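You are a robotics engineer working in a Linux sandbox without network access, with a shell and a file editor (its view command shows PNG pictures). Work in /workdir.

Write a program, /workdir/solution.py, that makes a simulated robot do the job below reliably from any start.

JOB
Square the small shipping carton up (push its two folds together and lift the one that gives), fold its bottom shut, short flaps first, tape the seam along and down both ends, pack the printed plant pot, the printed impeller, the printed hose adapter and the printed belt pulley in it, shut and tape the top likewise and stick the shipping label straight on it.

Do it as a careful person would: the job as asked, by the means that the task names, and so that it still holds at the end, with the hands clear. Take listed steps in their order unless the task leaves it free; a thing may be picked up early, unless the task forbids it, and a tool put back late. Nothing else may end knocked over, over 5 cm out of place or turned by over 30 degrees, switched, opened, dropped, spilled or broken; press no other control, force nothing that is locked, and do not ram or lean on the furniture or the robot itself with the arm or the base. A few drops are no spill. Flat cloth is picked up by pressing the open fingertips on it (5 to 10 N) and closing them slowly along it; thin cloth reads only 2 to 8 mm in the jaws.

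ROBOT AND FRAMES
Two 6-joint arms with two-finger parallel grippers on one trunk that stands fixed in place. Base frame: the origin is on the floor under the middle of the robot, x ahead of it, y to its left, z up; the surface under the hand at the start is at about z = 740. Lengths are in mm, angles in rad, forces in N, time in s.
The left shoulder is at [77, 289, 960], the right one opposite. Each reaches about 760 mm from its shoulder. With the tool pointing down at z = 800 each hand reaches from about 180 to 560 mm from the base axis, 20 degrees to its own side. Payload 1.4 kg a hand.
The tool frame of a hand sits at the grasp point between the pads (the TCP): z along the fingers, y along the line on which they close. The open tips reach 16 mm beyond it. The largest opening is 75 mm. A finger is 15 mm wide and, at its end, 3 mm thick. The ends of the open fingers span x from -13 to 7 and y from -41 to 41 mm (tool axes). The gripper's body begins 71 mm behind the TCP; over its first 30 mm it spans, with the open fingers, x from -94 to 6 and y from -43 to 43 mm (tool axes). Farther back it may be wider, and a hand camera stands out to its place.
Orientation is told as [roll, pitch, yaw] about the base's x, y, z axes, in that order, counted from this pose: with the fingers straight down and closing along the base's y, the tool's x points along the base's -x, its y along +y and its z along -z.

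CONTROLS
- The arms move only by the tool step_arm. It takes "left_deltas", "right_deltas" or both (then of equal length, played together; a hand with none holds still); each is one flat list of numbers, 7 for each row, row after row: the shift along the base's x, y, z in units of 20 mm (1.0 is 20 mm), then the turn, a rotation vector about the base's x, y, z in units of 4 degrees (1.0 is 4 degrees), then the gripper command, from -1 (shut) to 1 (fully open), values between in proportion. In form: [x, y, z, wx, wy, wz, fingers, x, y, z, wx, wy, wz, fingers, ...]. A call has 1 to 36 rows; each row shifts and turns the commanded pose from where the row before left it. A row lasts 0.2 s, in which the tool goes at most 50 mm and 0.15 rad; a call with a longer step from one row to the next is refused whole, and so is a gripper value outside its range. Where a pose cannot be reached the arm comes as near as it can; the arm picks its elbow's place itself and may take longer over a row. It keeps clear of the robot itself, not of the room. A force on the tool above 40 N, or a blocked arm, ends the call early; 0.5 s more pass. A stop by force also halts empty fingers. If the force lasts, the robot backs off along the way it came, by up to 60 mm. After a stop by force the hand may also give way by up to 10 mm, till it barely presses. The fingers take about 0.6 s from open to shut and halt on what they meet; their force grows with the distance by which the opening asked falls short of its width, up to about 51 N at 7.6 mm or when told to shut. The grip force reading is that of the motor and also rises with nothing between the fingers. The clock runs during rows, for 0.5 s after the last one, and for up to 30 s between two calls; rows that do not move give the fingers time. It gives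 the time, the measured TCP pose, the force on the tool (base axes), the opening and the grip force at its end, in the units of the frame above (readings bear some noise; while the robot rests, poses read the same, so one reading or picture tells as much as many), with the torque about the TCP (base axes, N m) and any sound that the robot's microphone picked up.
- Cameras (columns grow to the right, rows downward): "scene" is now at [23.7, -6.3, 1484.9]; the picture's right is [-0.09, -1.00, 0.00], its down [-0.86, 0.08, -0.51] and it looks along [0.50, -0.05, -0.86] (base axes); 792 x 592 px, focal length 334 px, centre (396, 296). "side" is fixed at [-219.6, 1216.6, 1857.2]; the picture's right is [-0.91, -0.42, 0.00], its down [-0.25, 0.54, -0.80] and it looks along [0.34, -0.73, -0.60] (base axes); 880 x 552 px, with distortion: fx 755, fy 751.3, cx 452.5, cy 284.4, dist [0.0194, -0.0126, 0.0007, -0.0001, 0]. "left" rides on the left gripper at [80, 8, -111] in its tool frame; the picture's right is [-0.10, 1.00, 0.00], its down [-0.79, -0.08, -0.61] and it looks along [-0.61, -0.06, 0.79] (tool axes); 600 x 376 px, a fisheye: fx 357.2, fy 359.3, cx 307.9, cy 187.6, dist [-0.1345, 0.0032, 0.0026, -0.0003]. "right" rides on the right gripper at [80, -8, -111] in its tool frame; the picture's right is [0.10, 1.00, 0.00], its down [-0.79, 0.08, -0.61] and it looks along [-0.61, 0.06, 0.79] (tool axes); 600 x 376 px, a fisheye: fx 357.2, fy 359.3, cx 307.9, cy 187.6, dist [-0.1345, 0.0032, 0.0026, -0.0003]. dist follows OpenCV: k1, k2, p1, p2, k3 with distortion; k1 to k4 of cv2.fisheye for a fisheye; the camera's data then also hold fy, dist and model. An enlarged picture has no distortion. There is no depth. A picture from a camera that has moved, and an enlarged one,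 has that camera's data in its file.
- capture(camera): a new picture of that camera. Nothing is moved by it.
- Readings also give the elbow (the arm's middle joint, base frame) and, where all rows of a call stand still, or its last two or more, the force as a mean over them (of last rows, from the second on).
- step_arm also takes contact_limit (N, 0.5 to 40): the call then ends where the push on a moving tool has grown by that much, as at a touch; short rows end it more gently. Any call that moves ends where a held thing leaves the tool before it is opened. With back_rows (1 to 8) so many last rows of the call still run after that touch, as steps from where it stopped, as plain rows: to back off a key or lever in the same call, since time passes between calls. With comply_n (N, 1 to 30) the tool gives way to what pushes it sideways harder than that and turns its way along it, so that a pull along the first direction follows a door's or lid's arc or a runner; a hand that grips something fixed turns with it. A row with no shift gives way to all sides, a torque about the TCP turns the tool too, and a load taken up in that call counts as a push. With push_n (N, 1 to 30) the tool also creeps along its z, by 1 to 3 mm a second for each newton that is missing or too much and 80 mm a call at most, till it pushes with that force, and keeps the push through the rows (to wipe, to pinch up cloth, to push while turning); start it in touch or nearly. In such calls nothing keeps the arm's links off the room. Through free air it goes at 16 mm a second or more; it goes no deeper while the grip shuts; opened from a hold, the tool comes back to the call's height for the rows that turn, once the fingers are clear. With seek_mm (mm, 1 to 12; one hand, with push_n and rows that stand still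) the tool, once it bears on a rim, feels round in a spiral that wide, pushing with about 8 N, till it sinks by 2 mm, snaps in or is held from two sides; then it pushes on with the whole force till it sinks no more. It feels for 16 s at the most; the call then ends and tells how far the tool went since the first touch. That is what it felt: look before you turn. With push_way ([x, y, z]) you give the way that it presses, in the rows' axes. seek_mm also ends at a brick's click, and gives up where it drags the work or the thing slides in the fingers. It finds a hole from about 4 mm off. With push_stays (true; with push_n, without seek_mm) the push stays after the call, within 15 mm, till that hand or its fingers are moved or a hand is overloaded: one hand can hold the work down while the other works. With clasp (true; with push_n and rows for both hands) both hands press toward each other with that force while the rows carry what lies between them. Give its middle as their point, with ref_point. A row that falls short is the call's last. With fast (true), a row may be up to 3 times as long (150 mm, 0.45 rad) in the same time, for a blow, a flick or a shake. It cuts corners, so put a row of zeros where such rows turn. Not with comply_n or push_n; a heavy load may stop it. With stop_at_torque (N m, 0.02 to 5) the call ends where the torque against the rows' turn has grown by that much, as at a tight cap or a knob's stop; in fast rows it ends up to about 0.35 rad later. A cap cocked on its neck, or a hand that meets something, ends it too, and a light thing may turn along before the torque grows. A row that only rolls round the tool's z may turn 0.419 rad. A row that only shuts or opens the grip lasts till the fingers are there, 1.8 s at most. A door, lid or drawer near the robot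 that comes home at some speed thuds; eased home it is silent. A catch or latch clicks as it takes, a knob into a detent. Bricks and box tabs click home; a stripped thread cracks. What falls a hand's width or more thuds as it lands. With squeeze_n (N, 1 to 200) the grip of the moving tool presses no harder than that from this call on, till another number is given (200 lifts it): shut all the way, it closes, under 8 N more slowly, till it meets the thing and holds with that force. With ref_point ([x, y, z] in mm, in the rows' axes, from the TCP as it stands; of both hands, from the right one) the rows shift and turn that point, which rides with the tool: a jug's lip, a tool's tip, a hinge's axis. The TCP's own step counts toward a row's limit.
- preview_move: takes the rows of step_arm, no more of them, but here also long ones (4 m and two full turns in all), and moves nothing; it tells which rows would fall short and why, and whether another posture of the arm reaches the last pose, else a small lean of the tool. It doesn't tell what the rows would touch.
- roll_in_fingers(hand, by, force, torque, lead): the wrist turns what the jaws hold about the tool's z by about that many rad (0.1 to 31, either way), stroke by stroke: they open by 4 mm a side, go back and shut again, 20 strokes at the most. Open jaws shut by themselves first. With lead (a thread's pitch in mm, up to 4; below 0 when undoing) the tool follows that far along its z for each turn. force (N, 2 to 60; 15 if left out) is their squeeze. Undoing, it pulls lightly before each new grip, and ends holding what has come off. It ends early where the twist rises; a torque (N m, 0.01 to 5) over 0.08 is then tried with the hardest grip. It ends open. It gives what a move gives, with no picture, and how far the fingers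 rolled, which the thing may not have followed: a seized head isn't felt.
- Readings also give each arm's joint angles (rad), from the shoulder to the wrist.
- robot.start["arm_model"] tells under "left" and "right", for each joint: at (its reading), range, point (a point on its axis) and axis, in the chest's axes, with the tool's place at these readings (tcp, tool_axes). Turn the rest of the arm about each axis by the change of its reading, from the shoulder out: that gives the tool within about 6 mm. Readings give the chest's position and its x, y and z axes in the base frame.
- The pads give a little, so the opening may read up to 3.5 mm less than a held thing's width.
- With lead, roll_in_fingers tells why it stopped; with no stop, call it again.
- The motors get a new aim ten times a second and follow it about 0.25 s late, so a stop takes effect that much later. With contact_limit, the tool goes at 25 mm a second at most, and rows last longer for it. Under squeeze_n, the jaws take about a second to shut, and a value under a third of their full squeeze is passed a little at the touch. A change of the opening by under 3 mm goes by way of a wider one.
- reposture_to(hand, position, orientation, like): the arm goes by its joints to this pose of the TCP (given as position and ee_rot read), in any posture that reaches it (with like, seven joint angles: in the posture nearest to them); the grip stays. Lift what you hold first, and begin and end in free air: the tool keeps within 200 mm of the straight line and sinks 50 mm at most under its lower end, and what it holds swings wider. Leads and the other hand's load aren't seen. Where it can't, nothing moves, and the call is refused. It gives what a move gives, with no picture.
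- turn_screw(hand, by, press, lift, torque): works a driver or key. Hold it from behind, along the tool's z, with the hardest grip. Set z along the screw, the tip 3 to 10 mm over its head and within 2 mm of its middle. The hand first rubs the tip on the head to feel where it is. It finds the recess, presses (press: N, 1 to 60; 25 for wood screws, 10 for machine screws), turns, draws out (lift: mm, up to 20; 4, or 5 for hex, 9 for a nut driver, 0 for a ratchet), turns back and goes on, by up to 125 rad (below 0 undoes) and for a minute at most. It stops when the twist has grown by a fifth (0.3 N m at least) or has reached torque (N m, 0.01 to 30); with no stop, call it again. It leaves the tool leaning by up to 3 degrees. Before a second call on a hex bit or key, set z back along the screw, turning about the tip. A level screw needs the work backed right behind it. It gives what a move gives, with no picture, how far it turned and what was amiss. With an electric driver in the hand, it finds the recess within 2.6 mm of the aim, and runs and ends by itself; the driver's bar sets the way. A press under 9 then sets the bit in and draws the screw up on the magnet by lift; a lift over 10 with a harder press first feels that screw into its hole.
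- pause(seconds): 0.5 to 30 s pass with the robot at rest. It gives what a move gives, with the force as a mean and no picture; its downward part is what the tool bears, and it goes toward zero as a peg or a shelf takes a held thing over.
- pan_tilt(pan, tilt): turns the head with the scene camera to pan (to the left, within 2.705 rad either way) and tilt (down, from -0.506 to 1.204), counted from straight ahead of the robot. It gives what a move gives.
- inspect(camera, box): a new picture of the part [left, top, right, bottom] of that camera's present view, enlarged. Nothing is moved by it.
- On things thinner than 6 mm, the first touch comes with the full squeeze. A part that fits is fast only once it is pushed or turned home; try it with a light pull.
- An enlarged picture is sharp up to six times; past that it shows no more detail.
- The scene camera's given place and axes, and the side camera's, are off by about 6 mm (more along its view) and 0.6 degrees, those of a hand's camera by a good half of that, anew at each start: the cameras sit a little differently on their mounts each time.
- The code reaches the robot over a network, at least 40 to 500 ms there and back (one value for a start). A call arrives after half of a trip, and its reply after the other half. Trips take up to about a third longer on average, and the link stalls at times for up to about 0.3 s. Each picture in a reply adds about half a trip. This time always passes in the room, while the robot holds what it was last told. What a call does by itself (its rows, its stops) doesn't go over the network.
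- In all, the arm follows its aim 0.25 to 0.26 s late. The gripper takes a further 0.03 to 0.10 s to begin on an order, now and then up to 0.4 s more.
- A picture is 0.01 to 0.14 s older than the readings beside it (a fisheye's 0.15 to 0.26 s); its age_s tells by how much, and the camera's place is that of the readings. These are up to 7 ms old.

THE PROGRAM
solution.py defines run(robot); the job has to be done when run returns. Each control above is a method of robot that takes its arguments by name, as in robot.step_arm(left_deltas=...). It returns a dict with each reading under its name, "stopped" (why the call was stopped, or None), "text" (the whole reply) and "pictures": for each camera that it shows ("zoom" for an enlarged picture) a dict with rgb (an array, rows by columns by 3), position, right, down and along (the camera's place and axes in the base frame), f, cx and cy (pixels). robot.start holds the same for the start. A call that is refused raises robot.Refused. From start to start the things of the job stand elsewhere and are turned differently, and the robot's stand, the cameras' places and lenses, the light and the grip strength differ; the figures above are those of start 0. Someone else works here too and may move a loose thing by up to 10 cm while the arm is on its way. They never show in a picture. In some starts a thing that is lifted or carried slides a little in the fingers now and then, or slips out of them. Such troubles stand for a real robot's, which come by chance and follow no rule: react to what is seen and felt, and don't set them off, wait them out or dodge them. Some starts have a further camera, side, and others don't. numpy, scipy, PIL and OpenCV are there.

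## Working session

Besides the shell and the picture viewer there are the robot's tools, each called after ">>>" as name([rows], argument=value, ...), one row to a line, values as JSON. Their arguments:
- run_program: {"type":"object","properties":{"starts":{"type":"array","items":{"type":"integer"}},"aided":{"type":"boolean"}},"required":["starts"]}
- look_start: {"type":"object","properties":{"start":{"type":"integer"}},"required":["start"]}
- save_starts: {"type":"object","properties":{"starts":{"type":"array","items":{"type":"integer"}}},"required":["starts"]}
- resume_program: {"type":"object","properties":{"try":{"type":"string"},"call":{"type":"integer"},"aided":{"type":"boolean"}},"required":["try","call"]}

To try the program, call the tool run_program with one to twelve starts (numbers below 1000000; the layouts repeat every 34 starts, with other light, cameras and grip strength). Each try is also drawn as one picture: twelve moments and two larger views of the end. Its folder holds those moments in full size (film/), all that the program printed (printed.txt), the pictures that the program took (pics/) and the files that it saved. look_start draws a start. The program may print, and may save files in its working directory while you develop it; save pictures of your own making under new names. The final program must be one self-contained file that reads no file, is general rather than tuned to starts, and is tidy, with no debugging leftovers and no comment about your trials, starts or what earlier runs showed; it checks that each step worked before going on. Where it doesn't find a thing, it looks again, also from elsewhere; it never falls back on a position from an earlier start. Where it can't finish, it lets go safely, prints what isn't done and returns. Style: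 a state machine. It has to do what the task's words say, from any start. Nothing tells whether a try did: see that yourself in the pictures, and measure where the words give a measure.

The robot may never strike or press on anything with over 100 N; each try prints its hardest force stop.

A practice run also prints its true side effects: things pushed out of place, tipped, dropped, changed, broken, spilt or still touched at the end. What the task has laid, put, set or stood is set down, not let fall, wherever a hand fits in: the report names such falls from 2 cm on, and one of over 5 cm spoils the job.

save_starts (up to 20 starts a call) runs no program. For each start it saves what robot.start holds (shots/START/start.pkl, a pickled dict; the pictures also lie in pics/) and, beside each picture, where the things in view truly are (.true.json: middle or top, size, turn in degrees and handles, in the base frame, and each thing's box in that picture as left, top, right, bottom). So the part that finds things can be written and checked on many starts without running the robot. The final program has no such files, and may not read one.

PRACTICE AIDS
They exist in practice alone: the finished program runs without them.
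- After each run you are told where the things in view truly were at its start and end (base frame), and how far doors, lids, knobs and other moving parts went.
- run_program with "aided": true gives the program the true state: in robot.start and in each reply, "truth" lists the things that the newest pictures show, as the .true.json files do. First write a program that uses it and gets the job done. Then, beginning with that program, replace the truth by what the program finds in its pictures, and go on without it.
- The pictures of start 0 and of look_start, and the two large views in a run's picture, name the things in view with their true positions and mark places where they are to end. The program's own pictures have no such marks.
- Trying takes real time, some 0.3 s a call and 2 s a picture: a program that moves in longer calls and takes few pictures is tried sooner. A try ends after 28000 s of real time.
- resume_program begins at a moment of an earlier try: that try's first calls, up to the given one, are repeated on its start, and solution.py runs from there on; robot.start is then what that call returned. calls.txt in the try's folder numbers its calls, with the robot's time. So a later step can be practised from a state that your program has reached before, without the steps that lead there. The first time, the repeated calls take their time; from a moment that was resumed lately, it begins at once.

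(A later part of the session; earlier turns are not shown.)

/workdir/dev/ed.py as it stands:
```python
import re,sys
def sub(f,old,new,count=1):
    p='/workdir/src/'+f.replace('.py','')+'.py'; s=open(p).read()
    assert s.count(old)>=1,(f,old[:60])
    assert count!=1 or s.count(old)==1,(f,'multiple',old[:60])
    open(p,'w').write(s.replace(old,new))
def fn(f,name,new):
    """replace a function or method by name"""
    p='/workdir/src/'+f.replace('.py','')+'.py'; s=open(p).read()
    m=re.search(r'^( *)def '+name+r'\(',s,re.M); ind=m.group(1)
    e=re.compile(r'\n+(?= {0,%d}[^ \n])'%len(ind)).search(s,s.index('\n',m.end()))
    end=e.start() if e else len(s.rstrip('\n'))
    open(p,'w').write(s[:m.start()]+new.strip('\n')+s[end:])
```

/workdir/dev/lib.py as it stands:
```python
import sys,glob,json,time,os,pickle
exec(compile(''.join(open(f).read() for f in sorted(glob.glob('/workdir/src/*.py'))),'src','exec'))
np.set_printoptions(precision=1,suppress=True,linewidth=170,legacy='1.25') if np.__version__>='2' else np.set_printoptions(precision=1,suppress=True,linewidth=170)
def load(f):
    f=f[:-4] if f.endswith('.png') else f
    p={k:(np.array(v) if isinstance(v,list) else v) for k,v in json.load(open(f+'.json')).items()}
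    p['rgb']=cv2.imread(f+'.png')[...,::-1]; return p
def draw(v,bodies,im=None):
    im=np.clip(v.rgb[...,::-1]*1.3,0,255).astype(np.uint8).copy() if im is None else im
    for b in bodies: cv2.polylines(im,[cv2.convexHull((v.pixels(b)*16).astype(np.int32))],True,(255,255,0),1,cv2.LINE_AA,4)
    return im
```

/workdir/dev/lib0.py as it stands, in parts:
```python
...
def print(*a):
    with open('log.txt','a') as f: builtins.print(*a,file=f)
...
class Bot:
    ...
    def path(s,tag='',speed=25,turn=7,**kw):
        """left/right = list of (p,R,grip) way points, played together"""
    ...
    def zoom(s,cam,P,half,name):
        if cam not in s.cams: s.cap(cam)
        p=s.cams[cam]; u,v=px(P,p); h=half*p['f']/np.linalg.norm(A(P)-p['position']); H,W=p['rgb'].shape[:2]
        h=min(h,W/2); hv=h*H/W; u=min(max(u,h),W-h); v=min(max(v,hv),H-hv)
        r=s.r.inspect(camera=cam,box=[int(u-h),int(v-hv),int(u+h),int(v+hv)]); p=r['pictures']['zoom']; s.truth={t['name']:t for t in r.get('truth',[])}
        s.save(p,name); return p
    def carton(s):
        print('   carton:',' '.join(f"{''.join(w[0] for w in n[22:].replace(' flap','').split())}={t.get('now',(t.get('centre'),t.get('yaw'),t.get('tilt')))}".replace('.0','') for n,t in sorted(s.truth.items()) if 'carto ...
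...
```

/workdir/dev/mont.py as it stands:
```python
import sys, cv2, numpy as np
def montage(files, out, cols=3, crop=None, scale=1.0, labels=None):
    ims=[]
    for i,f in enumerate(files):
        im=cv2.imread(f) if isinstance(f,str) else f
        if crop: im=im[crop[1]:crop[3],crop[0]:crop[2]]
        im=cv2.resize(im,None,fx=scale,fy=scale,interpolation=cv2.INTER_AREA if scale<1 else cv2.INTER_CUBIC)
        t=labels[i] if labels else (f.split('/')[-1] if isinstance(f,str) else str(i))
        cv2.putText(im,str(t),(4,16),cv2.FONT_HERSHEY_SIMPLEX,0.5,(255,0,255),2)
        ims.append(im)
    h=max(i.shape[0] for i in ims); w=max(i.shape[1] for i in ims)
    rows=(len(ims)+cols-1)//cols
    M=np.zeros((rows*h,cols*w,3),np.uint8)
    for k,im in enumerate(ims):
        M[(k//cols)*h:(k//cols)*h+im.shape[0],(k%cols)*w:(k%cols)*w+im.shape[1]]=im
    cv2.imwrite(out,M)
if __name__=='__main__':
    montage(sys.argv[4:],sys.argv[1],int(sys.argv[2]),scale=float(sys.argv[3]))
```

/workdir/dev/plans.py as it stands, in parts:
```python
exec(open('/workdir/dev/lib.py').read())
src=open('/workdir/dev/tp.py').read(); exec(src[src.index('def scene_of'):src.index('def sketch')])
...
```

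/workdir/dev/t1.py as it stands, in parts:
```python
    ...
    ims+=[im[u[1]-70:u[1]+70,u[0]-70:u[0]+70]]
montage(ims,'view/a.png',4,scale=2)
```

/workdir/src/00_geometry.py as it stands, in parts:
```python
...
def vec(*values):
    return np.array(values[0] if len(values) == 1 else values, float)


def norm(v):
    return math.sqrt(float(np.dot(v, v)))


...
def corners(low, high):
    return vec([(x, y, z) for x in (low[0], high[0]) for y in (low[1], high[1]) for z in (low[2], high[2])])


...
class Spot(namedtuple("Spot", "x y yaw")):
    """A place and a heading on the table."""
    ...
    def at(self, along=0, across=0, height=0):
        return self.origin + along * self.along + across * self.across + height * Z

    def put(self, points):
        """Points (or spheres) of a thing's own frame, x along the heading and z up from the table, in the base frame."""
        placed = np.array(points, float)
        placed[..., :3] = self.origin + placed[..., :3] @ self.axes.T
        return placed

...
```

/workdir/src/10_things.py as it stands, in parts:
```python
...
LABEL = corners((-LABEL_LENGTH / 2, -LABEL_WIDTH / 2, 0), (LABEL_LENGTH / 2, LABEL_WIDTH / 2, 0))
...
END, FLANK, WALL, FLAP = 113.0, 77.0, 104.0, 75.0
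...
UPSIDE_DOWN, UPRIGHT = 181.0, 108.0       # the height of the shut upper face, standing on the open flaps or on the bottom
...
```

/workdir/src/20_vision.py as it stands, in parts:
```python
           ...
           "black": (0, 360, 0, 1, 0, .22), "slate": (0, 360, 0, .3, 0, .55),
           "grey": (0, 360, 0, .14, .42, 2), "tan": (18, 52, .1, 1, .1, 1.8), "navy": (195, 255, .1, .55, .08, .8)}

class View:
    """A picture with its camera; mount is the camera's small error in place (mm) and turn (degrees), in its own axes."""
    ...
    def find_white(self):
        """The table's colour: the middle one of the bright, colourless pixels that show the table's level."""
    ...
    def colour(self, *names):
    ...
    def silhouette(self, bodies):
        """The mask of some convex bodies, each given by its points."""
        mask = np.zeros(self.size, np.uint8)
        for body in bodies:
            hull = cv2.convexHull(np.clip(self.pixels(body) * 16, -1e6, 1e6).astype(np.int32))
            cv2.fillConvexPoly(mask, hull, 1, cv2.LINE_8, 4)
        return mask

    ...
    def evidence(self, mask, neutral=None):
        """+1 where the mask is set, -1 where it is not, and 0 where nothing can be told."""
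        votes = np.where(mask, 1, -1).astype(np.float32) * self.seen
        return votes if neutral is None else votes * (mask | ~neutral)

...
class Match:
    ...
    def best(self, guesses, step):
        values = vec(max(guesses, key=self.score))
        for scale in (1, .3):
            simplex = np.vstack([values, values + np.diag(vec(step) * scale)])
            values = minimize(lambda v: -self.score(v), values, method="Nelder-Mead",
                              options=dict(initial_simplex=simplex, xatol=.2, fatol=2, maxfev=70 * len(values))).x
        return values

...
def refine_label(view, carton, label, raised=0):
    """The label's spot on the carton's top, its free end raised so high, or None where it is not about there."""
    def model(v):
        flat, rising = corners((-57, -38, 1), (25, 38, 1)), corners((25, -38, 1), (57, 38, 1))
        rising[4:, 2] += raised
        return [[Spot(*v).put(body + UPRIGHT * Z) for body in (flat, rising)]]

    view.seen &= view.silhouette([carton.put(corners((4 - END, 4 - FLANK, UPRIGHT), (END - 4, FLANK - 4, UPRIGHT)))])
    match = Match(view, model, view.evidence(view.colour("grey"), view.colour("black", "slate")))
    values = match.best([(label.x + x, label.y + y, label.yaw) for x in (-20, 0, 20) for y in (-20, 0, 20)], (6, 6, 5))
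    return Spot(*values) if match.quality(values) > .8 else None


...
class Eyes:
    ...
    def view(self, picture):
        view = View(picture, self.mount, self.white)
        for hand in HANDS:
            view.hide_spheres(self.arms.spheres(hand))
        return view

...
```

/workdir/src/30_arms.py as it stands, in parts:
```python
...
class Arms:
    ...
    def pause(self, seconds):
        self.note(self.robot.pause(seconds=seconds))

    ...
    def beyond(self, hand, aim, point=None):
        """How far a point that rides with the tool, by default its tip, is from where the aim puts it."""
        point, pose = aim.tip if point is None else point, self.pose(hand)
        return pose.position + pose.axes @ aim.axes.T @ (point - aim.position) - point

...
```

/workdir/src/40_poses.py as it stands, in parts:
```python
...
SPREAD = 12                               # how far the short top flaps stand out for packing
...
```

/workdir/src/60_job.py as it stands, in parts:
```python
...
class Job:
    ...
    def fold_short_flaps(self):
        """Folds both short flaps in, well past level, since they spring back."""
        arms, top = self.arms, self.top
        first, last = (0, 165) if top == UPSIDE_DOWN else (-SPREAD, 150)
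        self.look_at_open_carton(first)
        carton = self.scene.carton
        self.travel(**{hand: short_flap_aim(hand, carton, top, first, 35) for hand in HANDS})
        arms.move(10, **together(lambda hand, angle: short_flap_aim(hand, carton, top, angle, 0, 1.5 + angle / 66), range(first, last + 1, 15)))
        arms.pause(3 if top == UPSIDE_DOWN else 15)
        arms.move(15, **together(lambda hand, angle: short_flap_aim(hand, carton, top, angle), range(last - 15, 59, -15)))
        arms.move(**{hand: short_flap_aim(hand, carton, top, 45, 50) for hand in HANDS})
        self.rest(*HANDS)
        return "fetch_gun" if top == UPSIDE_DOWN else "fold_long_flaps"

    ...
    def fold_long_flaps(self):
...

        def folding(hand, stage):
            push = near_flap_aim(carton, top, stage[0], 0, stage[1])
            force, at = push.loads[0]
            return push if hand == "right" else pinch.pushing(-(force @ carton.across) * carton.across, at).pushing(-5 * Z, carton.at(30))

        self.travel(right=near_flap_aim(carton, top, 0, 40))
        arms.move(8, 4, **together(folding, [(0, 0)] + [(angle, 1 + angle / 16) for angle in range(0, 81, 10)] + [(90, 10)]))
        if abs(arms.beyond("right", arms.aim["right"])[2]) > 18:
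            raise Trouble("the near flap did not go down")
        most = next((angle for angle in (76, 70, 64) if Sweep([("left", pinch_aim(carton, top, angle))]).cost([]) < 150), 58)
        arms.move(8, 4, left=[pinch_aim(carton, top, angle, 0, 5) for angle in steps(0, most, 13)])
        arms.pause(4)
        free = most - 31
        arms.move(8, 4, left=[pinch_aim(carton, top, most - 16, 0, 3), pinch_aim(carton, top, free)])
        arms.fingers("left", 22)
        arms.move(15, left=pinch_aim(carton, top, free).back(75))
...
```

```bash
cd /workdir; ./lg 061 | grep -v "tou |\|reach_roun" | tail -70
```

```text
=== /workdir/runs/061_start0
resumed /workdir/runs/060_start0/snap_272_pack.pkl 0.7 pack
== pack call 272
   > fit_carton #273 400,15,89 [-5.9  0.3] q0.95 | C 477,12,792 y-92.0 t90 bt=0 lt=-8 rt=-6
   > refine_part #276 hose adapter 287,-324,0 from 289,-328,0 | 292,-328,759 y-133.0 t0
   > refine_part #283 hose adapter 291,-325,0 from 286,-325,0 | 292,-328,759 y-133.0 t0
#286 591s pick:160 fin |r 295,-328,745 e2,-1,-3 F-2,0,0 w49.2
#287 592s pick:161 pic |r 294,-326,812 e0,1,-4 F-1,-1,-2 w49.2
#288 598s pack:492 tra |r 398,47,951 e2,-2,-2 F-2,-2,-1 w49.2
#289 599s pack:493 set |r 398,49,953 e2,-3,-1 F1,0,0 w49.2
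#290 603s pack:494 pac |r 424,50,795 e-2,-1,0 F-5,-5,0 w49.2
#291 604s set_down:171 set |r 427,52,779 e1,2,8 F-5,-4,4 w49.2
#294 608s set_down:173 set |r 426,50,779 e1,-1,1 F5,6,-2 w49.0
#295 609s set_down:175 fin |r 425,51,778 e0,0,0 F0,0,1 w61.0
   > parts [('plan', '387,366,764', 0), ('impe', '418,-45,761', 1), ('hose', '424,58,767', 0), ('belt', '386,86,759', 0)] C 479,17,792 y-91.0 t90 bt=0 bw=90 fb=90 ft=0 lt=-
#297 612s pack:498 pac |r 399,49,950 e3,-1,-3 F1,0,-1 w61.0
#298 616s pack:499 tra |r 397,-298,1219 e3,2,-1 F1,0,4 w61.0
== pack call 298
   > fit_carton #299 402,18,89 [-2.6  0.3] q0.95 | C 479,17,792 y-91.0 t90 bt=0 lt=-8 rt=-6
   > refine_part #302 plant pot 398,367,0 from 385,365,0 | 387,366,764 y66.0 t0
   > refine_part #309 plant pot 395,368,0 from 393,366,0 | 387,366,764 y66.0 t0
#312 633s pick:160 fin |l 400,370,767 e-1,2,1 F6,0,0 w49.5
#313 634s pick:161 pic |l 396,369,830 e-2,1,-5 F-2,-1,-2 w49.5
#314 640s pack:492 tra |l 395,-7,968 e-4,3,-1 F-8,5,-4 w49.5
#315 641s pack:493 set |l 400,-11,969 e-3,2,-1 F-8,5,-4 w49.5
#316 644s pack:494 pac |l 375,-8,818 e-2,2,-3 F4,-4,0 w49.5
#317 646s set_down:171 set |l 375,-11,788 e-2,-1,1 F3,-3,1 w49.5
#320 649s set_down:173 set |l 373,-8,774 e-3,2,0 F-2,2,-1 w49.5
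#321 650s set_down:175 fin |l 374,-10,774 e-3,1,1 F-8,8,0 w61.5
   > parts [('plan', '374,11,768', 0), ('impe', '412,-47,761', 1), ('hose', '420,56,767', 0), ('belt', '382,85,759', 0)] C 472,13,792 y-92.0 t90 bt=0 bw=90 fb=90 ft=0 lb=9
#323 654s pack:498 pac |l 397,-9,964 e-2,2,-5 F-2,0,-2 w61.5
#324 658s pack:499 tra |l 392,300,1219 e-2,0,-1 F-2,2,-4 w61.5
== fold_short_flaps call 324
   > fit_carton #325 395,16,88 [7.9 0.3] q0.94 | C 472,13,792 y-92.0 t90 bt=0 lt=-8 rt=-6
#326 662s fold_short:310 tra |l 400,179,879 e0,4,-1 F3,1,1 w0.0 |r 392,-144,881 e2,-1,1 F-1,0,1 w0.0
#327 668s fold_short:311 fol |l 394,90,806 e-3,3,-1 F-7,3,3 w0.0 |r 396,-61,808 e3,-6,1 F-1,1,3 w0.0
#329 686s fold_short:313 fol |l 395,85,869 e-3,1,-1 F0,-1,0 w0.0 |r 394,-53,868 e1,-1,-2 F3,2,1 w0.0
#330 687s fold_short:314 fol |l 394,131,909 e-5,2,-6 F-6,0,-2 w0.0 |r 393,-97,912 e1,-1,-3 F5,3,1 w0.0
#331 691s fold_short:315 tra |l 391,300,1216 e-3,0,-4 F0,0,-4 w0.0 |r 397,-299,1217 e3,1,-3 F-1,1,-2 w0.0
== fold_long_flaps call 331
   > fit_carton #332 396,17,88 [0.3 0.6] q0.98 | C 473,15,792 y-92.0 t90 bt=0 ft=0 lt=87
#333 696s fold_long_:358 tra |l 468,147,920 e-2,5,1 F-9,-4,-1 w50.5
#334 697s fold_long_:359 fol |l 472,82,890 e0,2,4 F0,0,2 w50.5
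#335 698s fold_long_:360 fin |l 472,82,890 e-1,2,3 F-1,0,2 w2.5
#336 703s fold_long_:362 fol |l 452,18,894 e0,-1,7 F-1,2,1 w2.5
   > fit_carton #337 452,-81,135 [1.  0.2] q0.98 | C 506,-26,792 y-45.0 t90 in 452,-80,748 bt=0 bw=90 fb=90 ft=0 lb=89 lt=87 lw=89 rb=89 rt=77
#338 706s fold_long_:373 tra |r 396,-191,894 e3,-1,-2 F-4,1,1 w0.0
#339 713s fold_long_:374 fol |l 464,33,891 e12,14,4 F0,2,6 w2.8 |r 455,-138,863 e-10,-21,15 F-10,-11,20 w0.0
#340 718s fold_long_:378 fol |l 435,13,905 e7,24,51 F-5,4,25 w4.0
#342 725s fold_long_:381 fol |l 450,21,898 e14,24,24 F0,6,0 w3.0
#343 726s fold_long_:382 fin |l 442,9,885 e5,11,11 F1,2,1 w22.2
#344 728s fold_long_:383 fol |l 373,30,896 e1,4,-3 F5,-2,-7 w22.5
#345 733s fold_long_:386 tra |l 417,-11,934 e-4,2,0 F-2,2,0 w59.5
#346 735s fold_long_:387 fol |l 423,-18,902 e3,-6,13 F-1,0,5 w59.5
#347 739s fold_long_:388 fol |l 398,-39,869 e-2,-6,20 F0,1,15 w58.8
#348 742s fold_long_:390 fol |l 389,-33,840 e-11,0,-9 F1,-2,20 w58.8 |r 462,-123,844 e-3,-6,-8 F4,-2,-1 w0.0
#349 743s fold_long_:391 fol |r 456,-146,905 e-2,-1,-8 F6,3,0 w0.0
#350 746s fold_long_:393 tra |r 395,-299,1219 e1,1,-1 F1,-2,4 w0.0
== tape call 350
   > fit_carton #351 426,3,169 [] q0.87 | C 440,83,792 y-9.0 t90 bb=90 bt=-19 bw=87 fb=90 ft=60 lb=89 lt=94 lw=92 rb=89 rt=88
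   > fit_carton #351 425,6,171 [] q0.88 | C 440,83,792 y-9.0 t90 bb=90 bt=-19 bw=87 fb=90 ft=60 lb=89 lt=94 lw=92 rb=89 rt=88
   > find_gun #352 369,-498,-130 | None
   > find_gun #353 369,-499,-131 | None
   > refine_gun #356 363,-496,-132 from 369,-499,-131 | 371,-499,769 y-130.0 t0
   > refine_gun #362 366,-496,-134 from 363,-498,-131 | 371,-499,769 y-130.0 t0
#365 762s take_gun:335 fin |r 380,-457,753 e0,-1,1 F-1,0,1 w22.0
#366 764s take_gun:338 tak |r 377,-457,828 e-4,-1,-1 F-1,0,-6 w22.0
== EXC ", line 1981, in lstep
<run_path>.Trouble: the right hand cannot reach [663. -28. 965.]
```

View /workdir/runs/061_start0/film.png

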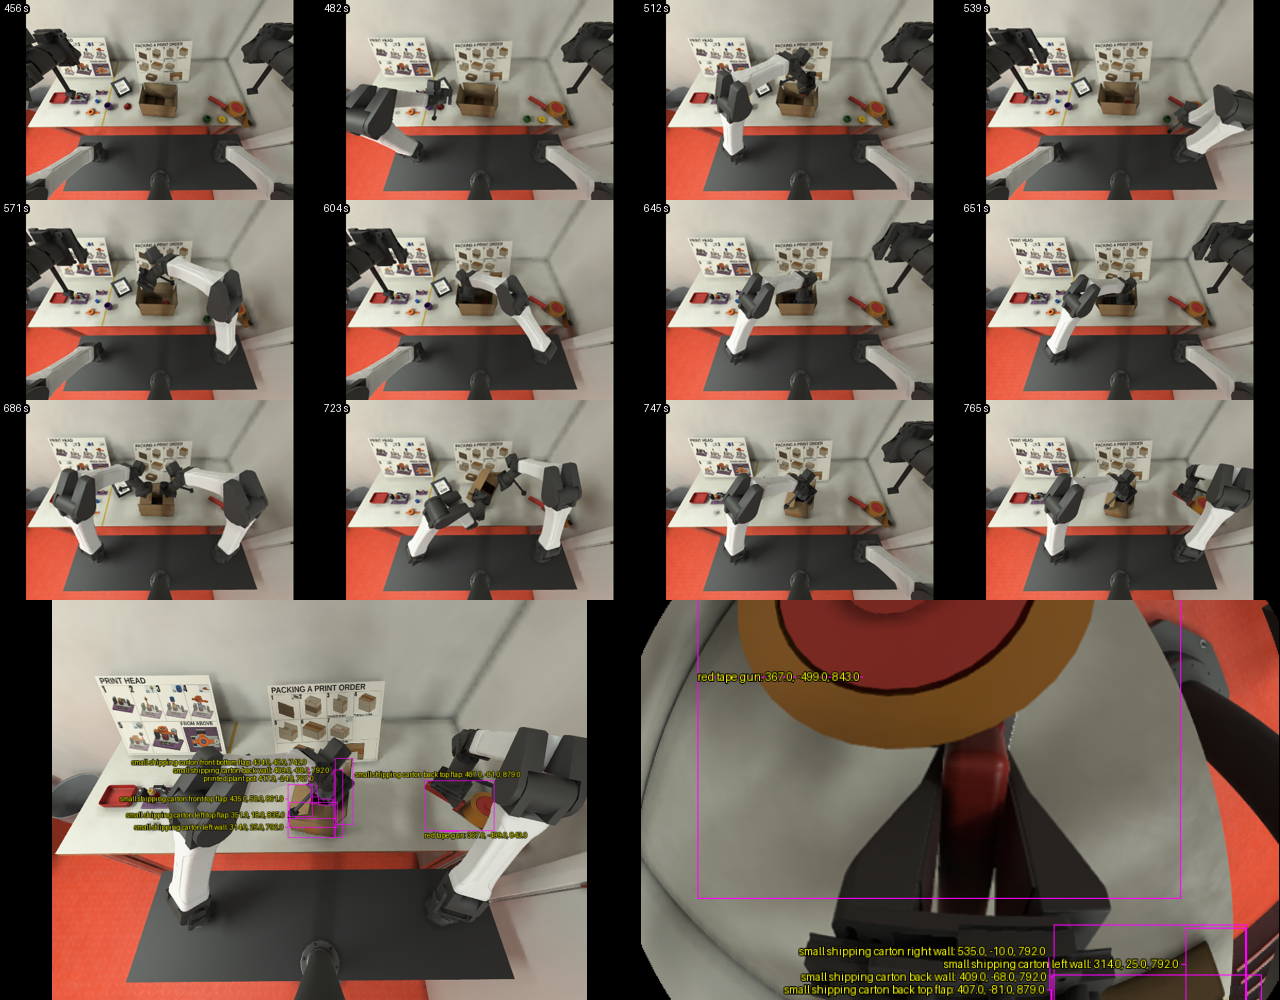

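```bash
cd /workdir && grep -h "fold_long_:\|fit_carton" runs/05[1-4]_start0/log.txt | head -34 | cut -c1-170
```

```text
   > fit_carton #110 395,0,84 [ 0.6 -2.3] q0.98 | C 320,6,866 y-96.0 t90 in 396,-3,911 bb=-1 fb=-1 lb=100 lw=92 rb=90 rw=92
#111 224s fold_long_:347 tra |l 478,121,992 e-1,1,0 F-1,0,0 w50.2
#112 225s fold_long_:348 fol |l 481,58,963 e1,0,4 F8,1,2 w50.2
#113 227s fold_long_:349 fin |l 479,57,960 e-1,-1,1 F-2,1,0 w2.8
#114 231s fold_long_:351 fol |l 455,20,962 e2,0,3 F-2,1,0 w2.5
   > fit_carton #115 449,-77,136 [ 0.2 -2.6] q0.97 | C 392,-129,867 y-44.0 t90 in 446,-74,911 bb=-1 bt=1 bw=92 fb=-1 lb=99 lt=0 lw=87 rb=90 rw=87
#116 234s fold_long_:362 tra |r 384,-179,976 e-1,0,1 F-1,0,0 w0.0
#117 241s fold_long_:363 fol |l 450,14,960 e-4,-6,1 F-3,0,3 w2.8 |r 426,-123,884 e-29,-17,-37 F-1,-1,1 w0.0
#118 247s fold_long_:365 fol |l 423,-15,949 e-1,-8,22 F-7,7,20 w3.5
#120 254s fold_long_:368 fol |l 431,-5,950 e-1,-5,3 F-1,-1,-2 w2.5
#121 255s fold_long_:369 fin |l 432,-4,950 e0,-4,3 F-1,0,-1 w21.8
#122 257s fold_long_:370 fol |l 368,26,971 e1,-2,-1 F4,-2,-4 w21.5
#123 261s fold_long_:372 tra |l 405,-20,1000 e-2,0,3 F-10,7,-5 w59.5
#124 262s fold_long_:373 fol |l 407,-21,965 e1,-1,-2 F4,-4,3 w59.5
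#125 267s fold_long_:374 fol |l 400,-7,921 e2,21,-2 F5,-1,13 w43.8
#126 269s fold_long_:377 fol |l 399,-7,916 e1,21,-7 F-3,3,18 w43.2 |r 454,-113,914 e-1,-7,-11 F9,2,0 w0.0
#127 270s fold_long_:378 fol |r 430,-134,977 e2,1,-4 F-2,0,-3 w0.0
#128 273s fold_long_:380 tra |r 394,-297,1218 e0,3,-2 F-1,3,-3 w0.0
   > fit_carton #129 435,-93,142 [] q0.96 | C 383,-151,867 y-38.0 t90 in 431,-91,911 bb=37 bt=-1 bw=92 fb=-13 lb=99 lt=0 lw=87 rb=90 rw=87
   > fit_carton #129 434,-93,142 [] q0.96 | C 383,-151,867 y-38.0 t90 in 431,-91,911 bb=37 bt=-1 bw=92 fb=-13 lb=99 lt=0 lw=87 rb=90 rw=87
   > fit_carton #110 395,0,84 [ 0.5 -2.1] q0.98 | C 320,6,866 y-96.0 t90 in 396,-3,911 bb=-1 fb=-1 lb=100 lw=92 rb=90 rw=92
#111 224s fold_long_:347 tra |l 477,122,992 e-2,2,0 F-1,1,0 w50.2
#112 225s fold_long_:348 fol |l 481,58,964 e1,0,4 F6,1,1 w50.2
#113 227s fold_long_:349 fin |l 480,58,962 e1,0,3 F0,1,0 w2.5
#114 231s fold_long_:351 fol |l 455,20,965 e2,0,6 F3,-2,4 w2.5
   > fit_carton #115 450,-76,137 [-0.7 -1.9] q0.97 | C 393,-128,866 y-44.0 t90 in 447,-73,911 bb=-1 bt=0 bw=92 fb=-1 lb=100 lt=0 lw=87 rb=90 rw=87
#116 234s fold_long_:362 tra |r 388,-180,971 e1,-1,2 F1,-1,2 w0.0
#117 240s fold_long_:363 fol |l 458,24,963 e5,3,4 F0,0,5 w2.8 |r 462,-104,913 e5,1,-8 F0,0,5 w0.0
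#118 246s fold_long_:367 fol |l 424,-6,936 e-1,0,8 F-2,4,10 w2.8
#120 253s fold_long_:370 fol |l 433,0,951 e0,-1,4 F-1,0,-1 w2.5
#121 254s fold_long_:371 fin |l 431,2,948 e-1,0,1 F-1,0,0 w21.8
#122 256s fold_long_:372 fol |l 369,28,971 e1,-1,-1 F2,-2,0 w21.5
#123 260s fold_long_:374 tra |l 406,-18,999 e-2,1,2 F-4,4,-2 w59.5
#124 261s fold_long_:375 fol |l 407,-19,965 e0,0,-2 F4,-4,3 w59.5
```

```bash
cd /workdir && cat > /tmp/e.py <<'E'
import sys; sys.path.insert(0,'/workdir/dev')
from ed import *
sub('60_job','''        first, last = (0, 165) if top == UPSIDE_DOWN else (-SPREAD, 150)
''','''        first, last = 0 if top == UPSIDE_DOWN else -15, 165
''')
sub('60_job','arms.pause(3 if top == UPSIDE_DOWN else 15)','arms.pause(8 if top == UPSIDE_DOWN else 15)')
sub('60_job','''if abs(arms.beyond("right", arms.aim["right"])[2]) > 18:''','''if norm(arms.beyond("right", arms.aim["right"])) > 19:''')
E
python3 /tmp/e.py; ./mk none ""
```

```text
02:45:24
```

>>> resume_program(try="runs/061_start0", call=324, aided=true)

```text
start 0: the program ran to its end; ended at 934 s after 112 calls; force stops 0; side effects: order label is still touched; picture: runs/062_start0/film.png
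truly, at the start (base frame, mm): small shipping carton middle [407.0, -21.0, 742.0], turned -72.0 degrees; printed plant pot middle [387.0, 366.0, 764.0], turned 66.0 degrees; small shipping carton inside top [364.0, -34.0, 818.0], turned -72.0 degrees; printed impeller middle [389.0, 205.0, 753.0], turned 149.0 degrees; printed hose adapter middle [301.0, -304.0, 759.0], turned -127.0 degrees; printed belt pulley middle [286.0, -426.0, 751.0], turned -105.0 degrees; shipping label middle [524.0, 278.0, 815.0], turned -57.0 degrees; small shipping carton back bottom flap middle [368.0, -191.0, 751.0], turned to 0.0 degrees (shut 90.0, open 0.0); small shipping carton front bottom flap middle [322.0, -48.0, 742.0], turned to 0.0 degrees (shut 90.0, open 0.0); small shipping carton left bottom flap middle [315.0, -13.0, 748.0], turned to 0.0 degrees (shut 90.0, open 0.0); small shipping carton back wall middle [453.0, -163.0, 751.0], turned to 178.0 degrees (shut 90.0, open 0.0); small shipping carton left wall middle [396.0, 13.0, 748.0], turned to 2.0 degrees (shut 90.0, open 0.0); small shipping carton left top flap middle [477.0, 39.0, 748.0], turned to 0.0 degrees (shut 90.0, open 0.0); small shipping carton back top flap middle [537.0, -136.0, 751.0], turned to 0.0 degrees (shut 90.0, open 0.0); small shipping carton front top flap middle [491.0, 7.0, 742.0], turned to 0.0 degrees (shut 90.0, open 0.0); label feeder middle [546.0, 292.0, 777.0], turned -57.0 degrees
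truly, at the end (base frame, mm): small shipping carton middle [513.0, -19.0, 792.0], turned -43.0 degrees; printed plant pot middle [445.0, -95.0, 767.0], turned 25.0 degrees; small shipping carton inside top [460.0, -75.0, 748.0], turned -43.0 degrees; printed impeller middle [512.0, -108.0, 760.0], turned 39.0 degrees; printed hose adapter middle [447.0, -32.0, 766.0], turned 30.0 degrees; shipping label middle [444.0, -83.0, 857.0], turned -134.0 degrees; small shipping carton left top flap middle [407.0, -25.0, 835.0], turned to 96.2 degrees (shut 90.0, open 0.0); small shipping carton back top flap middle [435.0, -104.0, 843.0], turned to 90.7 degrees (shut 90.0, open 0.0); small shipping carton front top flap middle [487.0, -47.0, 843.0], turned to 90.7 degrees (shut 90.0, open 0.0); small shipping carton left wall middle [379.0, 1.0, 792.0], turned to 89.5 degrees (shut 90.0, open 0.0); small shipping carton back wall middle [408.0, -132.0, 792.0], turned to 90.5 degrees (shut 90.0, open 0.0); small shipping carton right top flap middle [514.0, -126.0, 834.0], turned to 97.9 degrees (shut 90.0, open 0.0); small shipping carton back bottom flap middle [435.0, -104.0, 742.0], turned to 90.0 degrees (shut 90.0, open 0.0); small shipping carton right bottom flap middle [514.0, -126.0, 745.0], turned to 89.7 degrees (shut 90.0, open 0.0); small shipping carton right wall middle [542.0, -152.0, 792.0], turned to 89.5 degrees (shut 90.0, open 0.0); leaflet middle [717.0, -33.0, 873.0], turned -86.0 degrees
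truly, parts that move: small shipping carton back bottom flap turns from 90 (shut) to 0 (open) degrees: 0 at the start, 0 to 90.4 on the way, 90 at the end; small shipping carton front bottom flap turns from 90 (shut) to 0 (open) degrees: 0 at the start, 0 to 90.5 on the way, 90 at the end; small shipping carton left bottom flap turns from 90 (shut) to 0 (open) degrees: 0 at the start, 0 to 92.2 on the way, 89.7 at the end; small shipping carton back wall turns from 90 (shut) to 0 (open) degrees: 178 at the start, 90.5 to 178 on the way, 90.5 at the end; small shipping carton left wall turns from 90 (shut) to 0 (open) degrees: 2 at the start, 2 to 89.5 on the way, 89.5 at the end; small shipping carton left top flap turns from 90 (shut) to 0 (open) degrees: 0 at the start, -8.9 to 156 on the way, 96.2 at the end; small shipping carton back top flap turns from 90 (shut) to 0 (open) degrees: 0 at the start, 0 to 91 on the way, 90.7 at the end; small shipping carton front top flap turns from 90 (shut) to 0 (open) degrees: 0 at the start, -0.3 to 90.7 on the way, 90.7 at the end
```

```bash
cd /workdir; ./lg 062 start0 "== fold_long" | grep -v "tou |\|reach_roun" | tail -125 | cut -c1-150
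```

```text
=== /workdir/runs/062_start0
== fold_long_flaps call 331
   > fit_carton #332 395,19,88 [0.3 0.4] q0.98 | C 472,17,792 y-92.0 t90 in 396,20,748 bt=0 ft=0 lt=95
#333 696s fold_long_:358 tra |l 468,147,920 e-3,3,1 F-7,-2,-1 w50.5
#334 698s fold_long_:359 fol |l 472,83,891 e-1,2,5 F0,1,1 w50.5
#335 699s fold_long_:360 fin |l 472,83,890 e-1,1,4 F-2,0,0 w2.5
#336 704s fold_long_:362 fol |l 455,21,893 e3,2,7 F-2,4,0 w2.5
   > fit_carton #337 455,-76,136 [0.8 1.2] q0.98 | C 509,-20,793 y-44.0 t90 in 455,-75,748 bb=90 bt=0 bw=90 fb=90 ft=1 lb=89 lt=94 lw=89 rt=97
#338 707s fold_long_:373 tra |r 401,-187,895 e3,-1,-1 F-5,2,0 w0.0
#339 713s fold_long_:374 fol |l 455,23,891 e3,4,5 F-1,0,6 w2.8 |r 474,-113,841 e6,-1,-7 F-2,0,7 w0.0
#340 719s fold_long_:378 fol |l 429,-5,858 e-3,1,4 F-1,2,9 w2.5
#342 726s fold_long_:381 fol |l 437,1,879 e-2,-2,5 F-1,2,0 w2.5
#343 727s fold_long_:382 fin |l 436,2,875 e-2,0,1 F0,0,-1 w21.5
#344 729s fold_long_:383 fol |l 373,29,898 e-1,-1,-1 F2,-2,-2 w21.5
#345 734s fold_long_:386 tra |l 420,-6,933 e-3,2,-1 F-4,4,-1 w59.5
#346 736s fold_long_:387 fol |l 421,-7,889 e-2,1,1 F4,-4,1 w59.5
#347 740s fold_long_:388 fol |l 401,-24,852 e-2,5,3 F-3,2,9 w59.5
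#348 743s fold_long_:390 fol |l 397,-21,846 e-6,8,-3 F3,0,21 w59.5 |r 469,-114,844 e0,-2,-8 F-2,-1,-2 w0.0
#349 744s fold_long_:391 fol |r 462,-140,905 e0,0,-8 F0,1,-4 w0.0
#350 747s fold_long_:393 tra |r 397,-299,1219 e3,1,-1 F0,1,2 w0.0
== tape call 350
   > fit_carton #351 459,-74,137 [] q0.97 | C 513,-19,792 y-43.0 t90 in 460,-74,748 bb=90 bt=90 bw=90 fb=90 ft=87 lb=89 lt=95 lw=89 rt=97
   > find_gun #352 369,-500,-130 | None
   > find_gun #353 370,-499,-131 | None
   > refine_gun #356 363,-496,-132 from 370,-499,-131 | 371,-499,769 y-130.0 t0
   > refine_gun #362 366,-497,-134 from 362,-498,-131 | 371,-499,769 y-130.0 t0
#365 763s take_gun:335 fin |r 382,-457,754 e4,-1,1 F-1,-1,1 w22.0
#366 765s take_gun:338 tak |r 379,-457,826 e-2,0,-2 F5,-1,-6 w22.0
#367 772s tape:425 tra |r 649,-222,970 e1,2,8 F-3,1,-5 w22.0
   > refine_grip #369 [0.  1.4 0. ]
#370 774s tape:428 tap |r 632,-207,964 e2,0,1 F-2,0,-5 w22.0
   ! heard: rip
#371 778s tape:429 pre |l 400,-23,849 e-3,5,0 F-2,3,22 w59.5 |r 618,-196,960 e-12,6,2 F8,-5,-4 w22.0
#372 779s tape:429 pre |l 400,-23,849 e-3,5,0 F-3,3,22 w59.5 |r 615,-193,961 e-2,0,0 F7,-7,-9 w22.0
   ! heard: rip
#373 781s tape:429 pre |l 400,-23,849 e-3,5,0 F-2,4,22 w59.5 |r 614,-193,991 e-1,-1,-5 F5,-5,-7 w22.0
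#374 784s tape:430 tap |l 398,-21,848 e-5,7,-1 F-3,2,20 w59.5 |r 620,-196,1003 e1,1,5 F-5,1,-5 w22.0
#375 787s tape:431 tap |r 598,-176,1036 e0,0,2 F4,-1,-4 w22.0
#376 790s tape:432 pre |r 595,-179,1012 e-9,-5,-13 F-4,1,4 w22.0
#377 791s tape:432 pre |r 595,-178,1012 e-4,-3,-1 F0,0,6 w22.0
   ! heard: rip, rip
#378 794s tape:432 pre |r 561,-141,1015 e18,-10,-1 F3,1,0 w21.8
#379 798s tape:433 tap |l 375,-1,916 e1,0,-1 F3,-2,0 w59.5
#380 802s tape:434 tra |l 393,300,1219 e-1,0,-1 F1,1,2 w59.5
   ! heard: rip, rip, rip
#381 807s tape:435 pre |r 469,-56,1021 e7,-10,-5 F3,0,2 w21.8
   ! heard: rip, rip, rip
#382 811s tape:435 pre |r 388,17,1010 e1,-7,-1 F0,-4,2 w21.8
   ! heard: rip
#383 815s tape:435 pre |r 330,73,980 e3,-8,-1 F0,-3,5 w21.8
#384 820s tape:437 tap |r 287,115,946 e2,1,3 F1,0,-2 w21.8
#385 824s tape:438 tra |l 466,-11,882 e2,4,5 F3,-1,3 w0.0
#388 831s tape:441 tap |l 460,-33,851 e-6,7,-9 F-2,-1,18 w0.0 |r 291,110,943 e0,-1,1 F0,2,-4 w21.8
   ! heard: rip
#389 834s tape:442 pre |l 455,-31,849 e-12,9,-11 F0,-1,20 w0.0 |r 296,102,945 e-1,-4,4 F-7,7,-5 w22.0
   ! heard: rip
#390 836s tape:442 pre |l 455,-31,849 e-12,9,-11 F1,-1,19 w0.0 |r 307,100,923 e6,5,16 F-6,5,-2 w22.0
#391 839s tape:443 tap |l 456,-33,851 e-11,7,-9 F-3,2,19 w0.0 |r 295,107,920 e2,0,4 F2,1,-6 w22.0
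#392 842s tape:444 tap |l 462,-6,891 e-1,1,-3 F-6,0,-2 w0.0
#393 846s tape:445 tra |l 396,299,1220 e2,-1,0 F-1,2,-3 w0.0
   ! heard: snap
#394 850s tape:446 tap |r 305,96,1050 e0,0,0 F-1,1,-6 w22.0
#395 857s lay_gun:343 tra |r 380,-457,824 e-3,-2,4 F1,1,-3 w21.8
#396 858s lay_gun:344 lay |r 381,-457,767 e-3,-3,3 F0,0,-3 w21.8
#397 860s lay_gun:345 lay |r 382,-457,754 e-1,-3,5 F-1,1,0 w21.8
#398 861s lay_gun:347 lay |r 382,-456,754 e-1,-2,6 F0,0,4 w21.8
#399 863s lay_gun:348 fin |r 385,-457,751 e2,-3,3 F0,-1,1 w55.8
#400 864s lay_gun:349 lay |r 382,-456,826 e-2,-2,-3 F-1,1,-1 w55.8
#401 868s tape:448 tra |r 395,-302,1212 e1,-2,-8 F2,-4,1 w55.8
== return_gun call 401
   > find_gun #402 369,-497,-130 | None
   > find_gun #403 370,-497,-130 | None
   > refine_gun #406 369,-490,-132 from 370,-497,-130 | 371,-498,769 y-129.0 t0
   > refine_gun #413 377,-492,-130 from 367,-493,-130 | 371,-498,769 y-129.0 t0
#416 886s take_gun:335 fin |r 415,-420,749 e2,-1,2 F1,-1,1 w22.0
#417 889s take_gun:338 tak |r 411,-420,820 e-3,0,-3 F0,0,-6 w21.8
#418 895s lay_gun:343 tra |r 470,-372,822 e0,-3,3 F-4,0,-4 w21.8
#419 897s lay_gun:344 lay |r 472,-372,768 e2,-4,4 F-1,0,-3 w21.8
#420 899s lay_gun:345 lay |r 472,-372,752 e2,-4,3 F2,0,-3 w21.8
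#421 900s lay_gun:347 lay |r 468,-372,750 e-3,-4,2 F-2,-1,1 w21.8
#422 901s lay_gun:348 fin |r 470,-372,749 e0,-4,1 F-1,1,1 w55.8
#423 903s lay_gun:349 lay |r 468,-371,822 e-2,-3,-7 F8,-3,-2 w55.8
#424 906s return_gun:507 tra |r 395,-303,1217 e1,-3,-3 F1,-3,2 w55.8
== fetch_label call 424
   > find_label #425 523,278,-147 | 524,278,815 y-57.0 t0
#426 913s fetch_labe:516 tra |l 453,231,823 e0,0,0 F-2,-1,4 w36.0
#427 915s fetch_labe:518 fet |l 487,256,816 e-1,1,1 F-1,-1,2 w36.0
#428 916s fetch_labe:519 fin |l 488,256,820 e0,1,5 F-1,-1,1 w0.2
#429 921s fetch_labe:525 fet |l 417,209,899 e0,1,-1 F3,2,-4 w0.2
#430 923s fetch_labe:527 fet |l 416,210,942 e-1,2,-3 F-1,1,-4 w0.2
== stick_label call 430
   > fit_carton #431 460,-75,137 [] q0.98 | C 513,-19,792 y-43.0 t90 in 460,-75,748 bt=90 fb=90 ft=90 lb=89 lt=96 lw=89
#432 927s stick_labe:538 tra |l 411,-61,968 e2,4,-5 F1,-3,-2 w0.2
#433 929s stick_labe:539 sti |l 410,-64,923 e1,1,2 F0,0,2 w0.2
#434 932s stick_labe:541 sti |l 409,-63,869 e0,2,2 F0,0,1 w0.2
   > refine_label #436 None carton [459.7 -74.8 136.8] | 444,-83,857 y-134.0 t3 C 513,-19,792 y-43.0 t90 in 460,-75,748 bb=90 bt=90 bw=90 fb=90 ft=90 
== EXC Traceback (most recent call last):
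<run_path>.Trouble: the label is not on the carton
```

View /workdir/runs/062_start0/film.png

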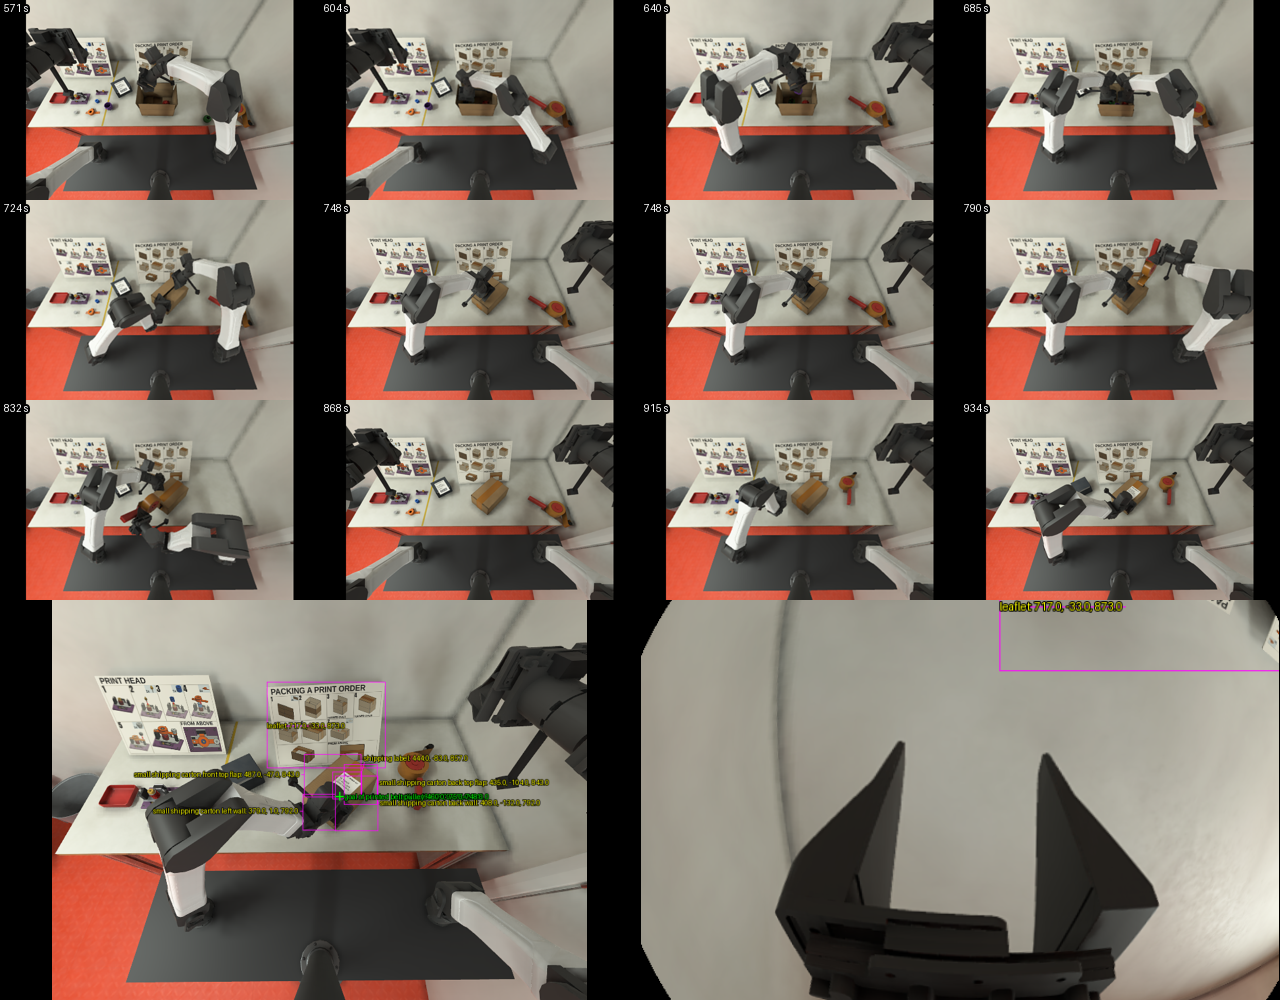

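```bash
cd /workdir && ls runs/062_start0/pics | tail -8; cat > /tmp/t.py <<'E'
exec(open('/workdir/dev/lib.py').read())
fs=sorted(glob.glob('runs/062_start0/pics/*zoom.png'))
log=[l for r in sorted(glob.glob('runs/*_start0/log.txt')) for l in open(r) if 'mount' in l][-1]; print(log)
m=vec([float(x) for x in log.split('mount')[1].strip(' []\n').split()])
v=View(load(fs[-1]),m); v.white=View(load(fs[-2]),m).find_white(); print(v.white)
c=Spot(459.7,-74.8,136.8); goal=Spot(*c.at(0,-27)[:2],c.yaw)
g=v.colour('grey'); n=v.colour('black','slate')
im=draw(v,[goal.put(LABEL+UPRIGHT*Z)]); mk=np.dstack([g*255,n*128,n*0]).astype(np.uint8)
cv2.imwrite('view/a.png',np.hstack([cv2.imread(fs[-2]),im])); cv2.imwrite('view/b.png',mk)
print(refine_label(v,c,goal,26))
E
python3 /tmp/t.py; python3 dev/mont.py view/a.png 2 0.6 view/a.png view/b.png
```

```text
477_zoom.json
477_zoom.png
489_zoom.json
489_zoom.png
496_zoom.json
496_zoom.png
501_zoom.json
501_zoom.png
plan 438,0,90 400,0,90 446,-80,135 371,-495,-130 bench 247,392,0 board 626,-40,5 mount [ 0.1 -2.  -8.5  0.2  0.   0.4]

[156.  152.7 136.6]
Spot(x=438.3430023446027, y=-77.71218802073074, yaw=135.83564392421914)
```

View /workdir/view/a.png

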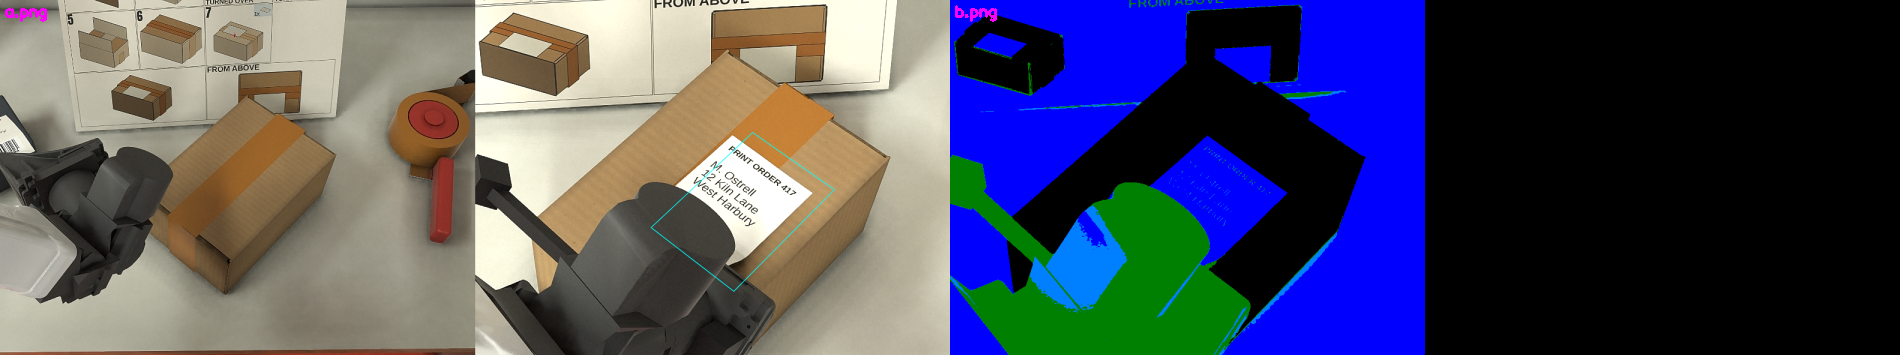

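```bash
cd /workdir && cat > /tmp/e.py <<'E'
import sys; sys.path.insert(0,'/workdir/dev')
from ed import *
sub('20_vision','''"grey": (0, 360, 0, .14, .42, 2), ''','''"grey": (0, 360, 0, .14, .42, 2), "paper": (0, 360, 0, .17, .6, 2),
           ''')
sub('20_vision','''    view.seen &= view.silhouette([carton.put(corners((4 - END''','''    view.seen = view.silhouette([carton.put(corners((4 - END''')
sub('20_vision','''view.evidence(view.colour("grey"), view.colour("black", "slate")))
    values = match.best([(label.x''','''view.evidence(view.colour("paper"), view.colour("black", "slate", "grey")))
    values = match.best([(label.x''')
E
python3 /tmp/e.py; python3 /tmp/t.py | tail -1; ./mk none ""
```

```text
Spot(x=438.34693213003857, y=-77.80524409296616, yaw=135.7790776451348)
02:57:28
```

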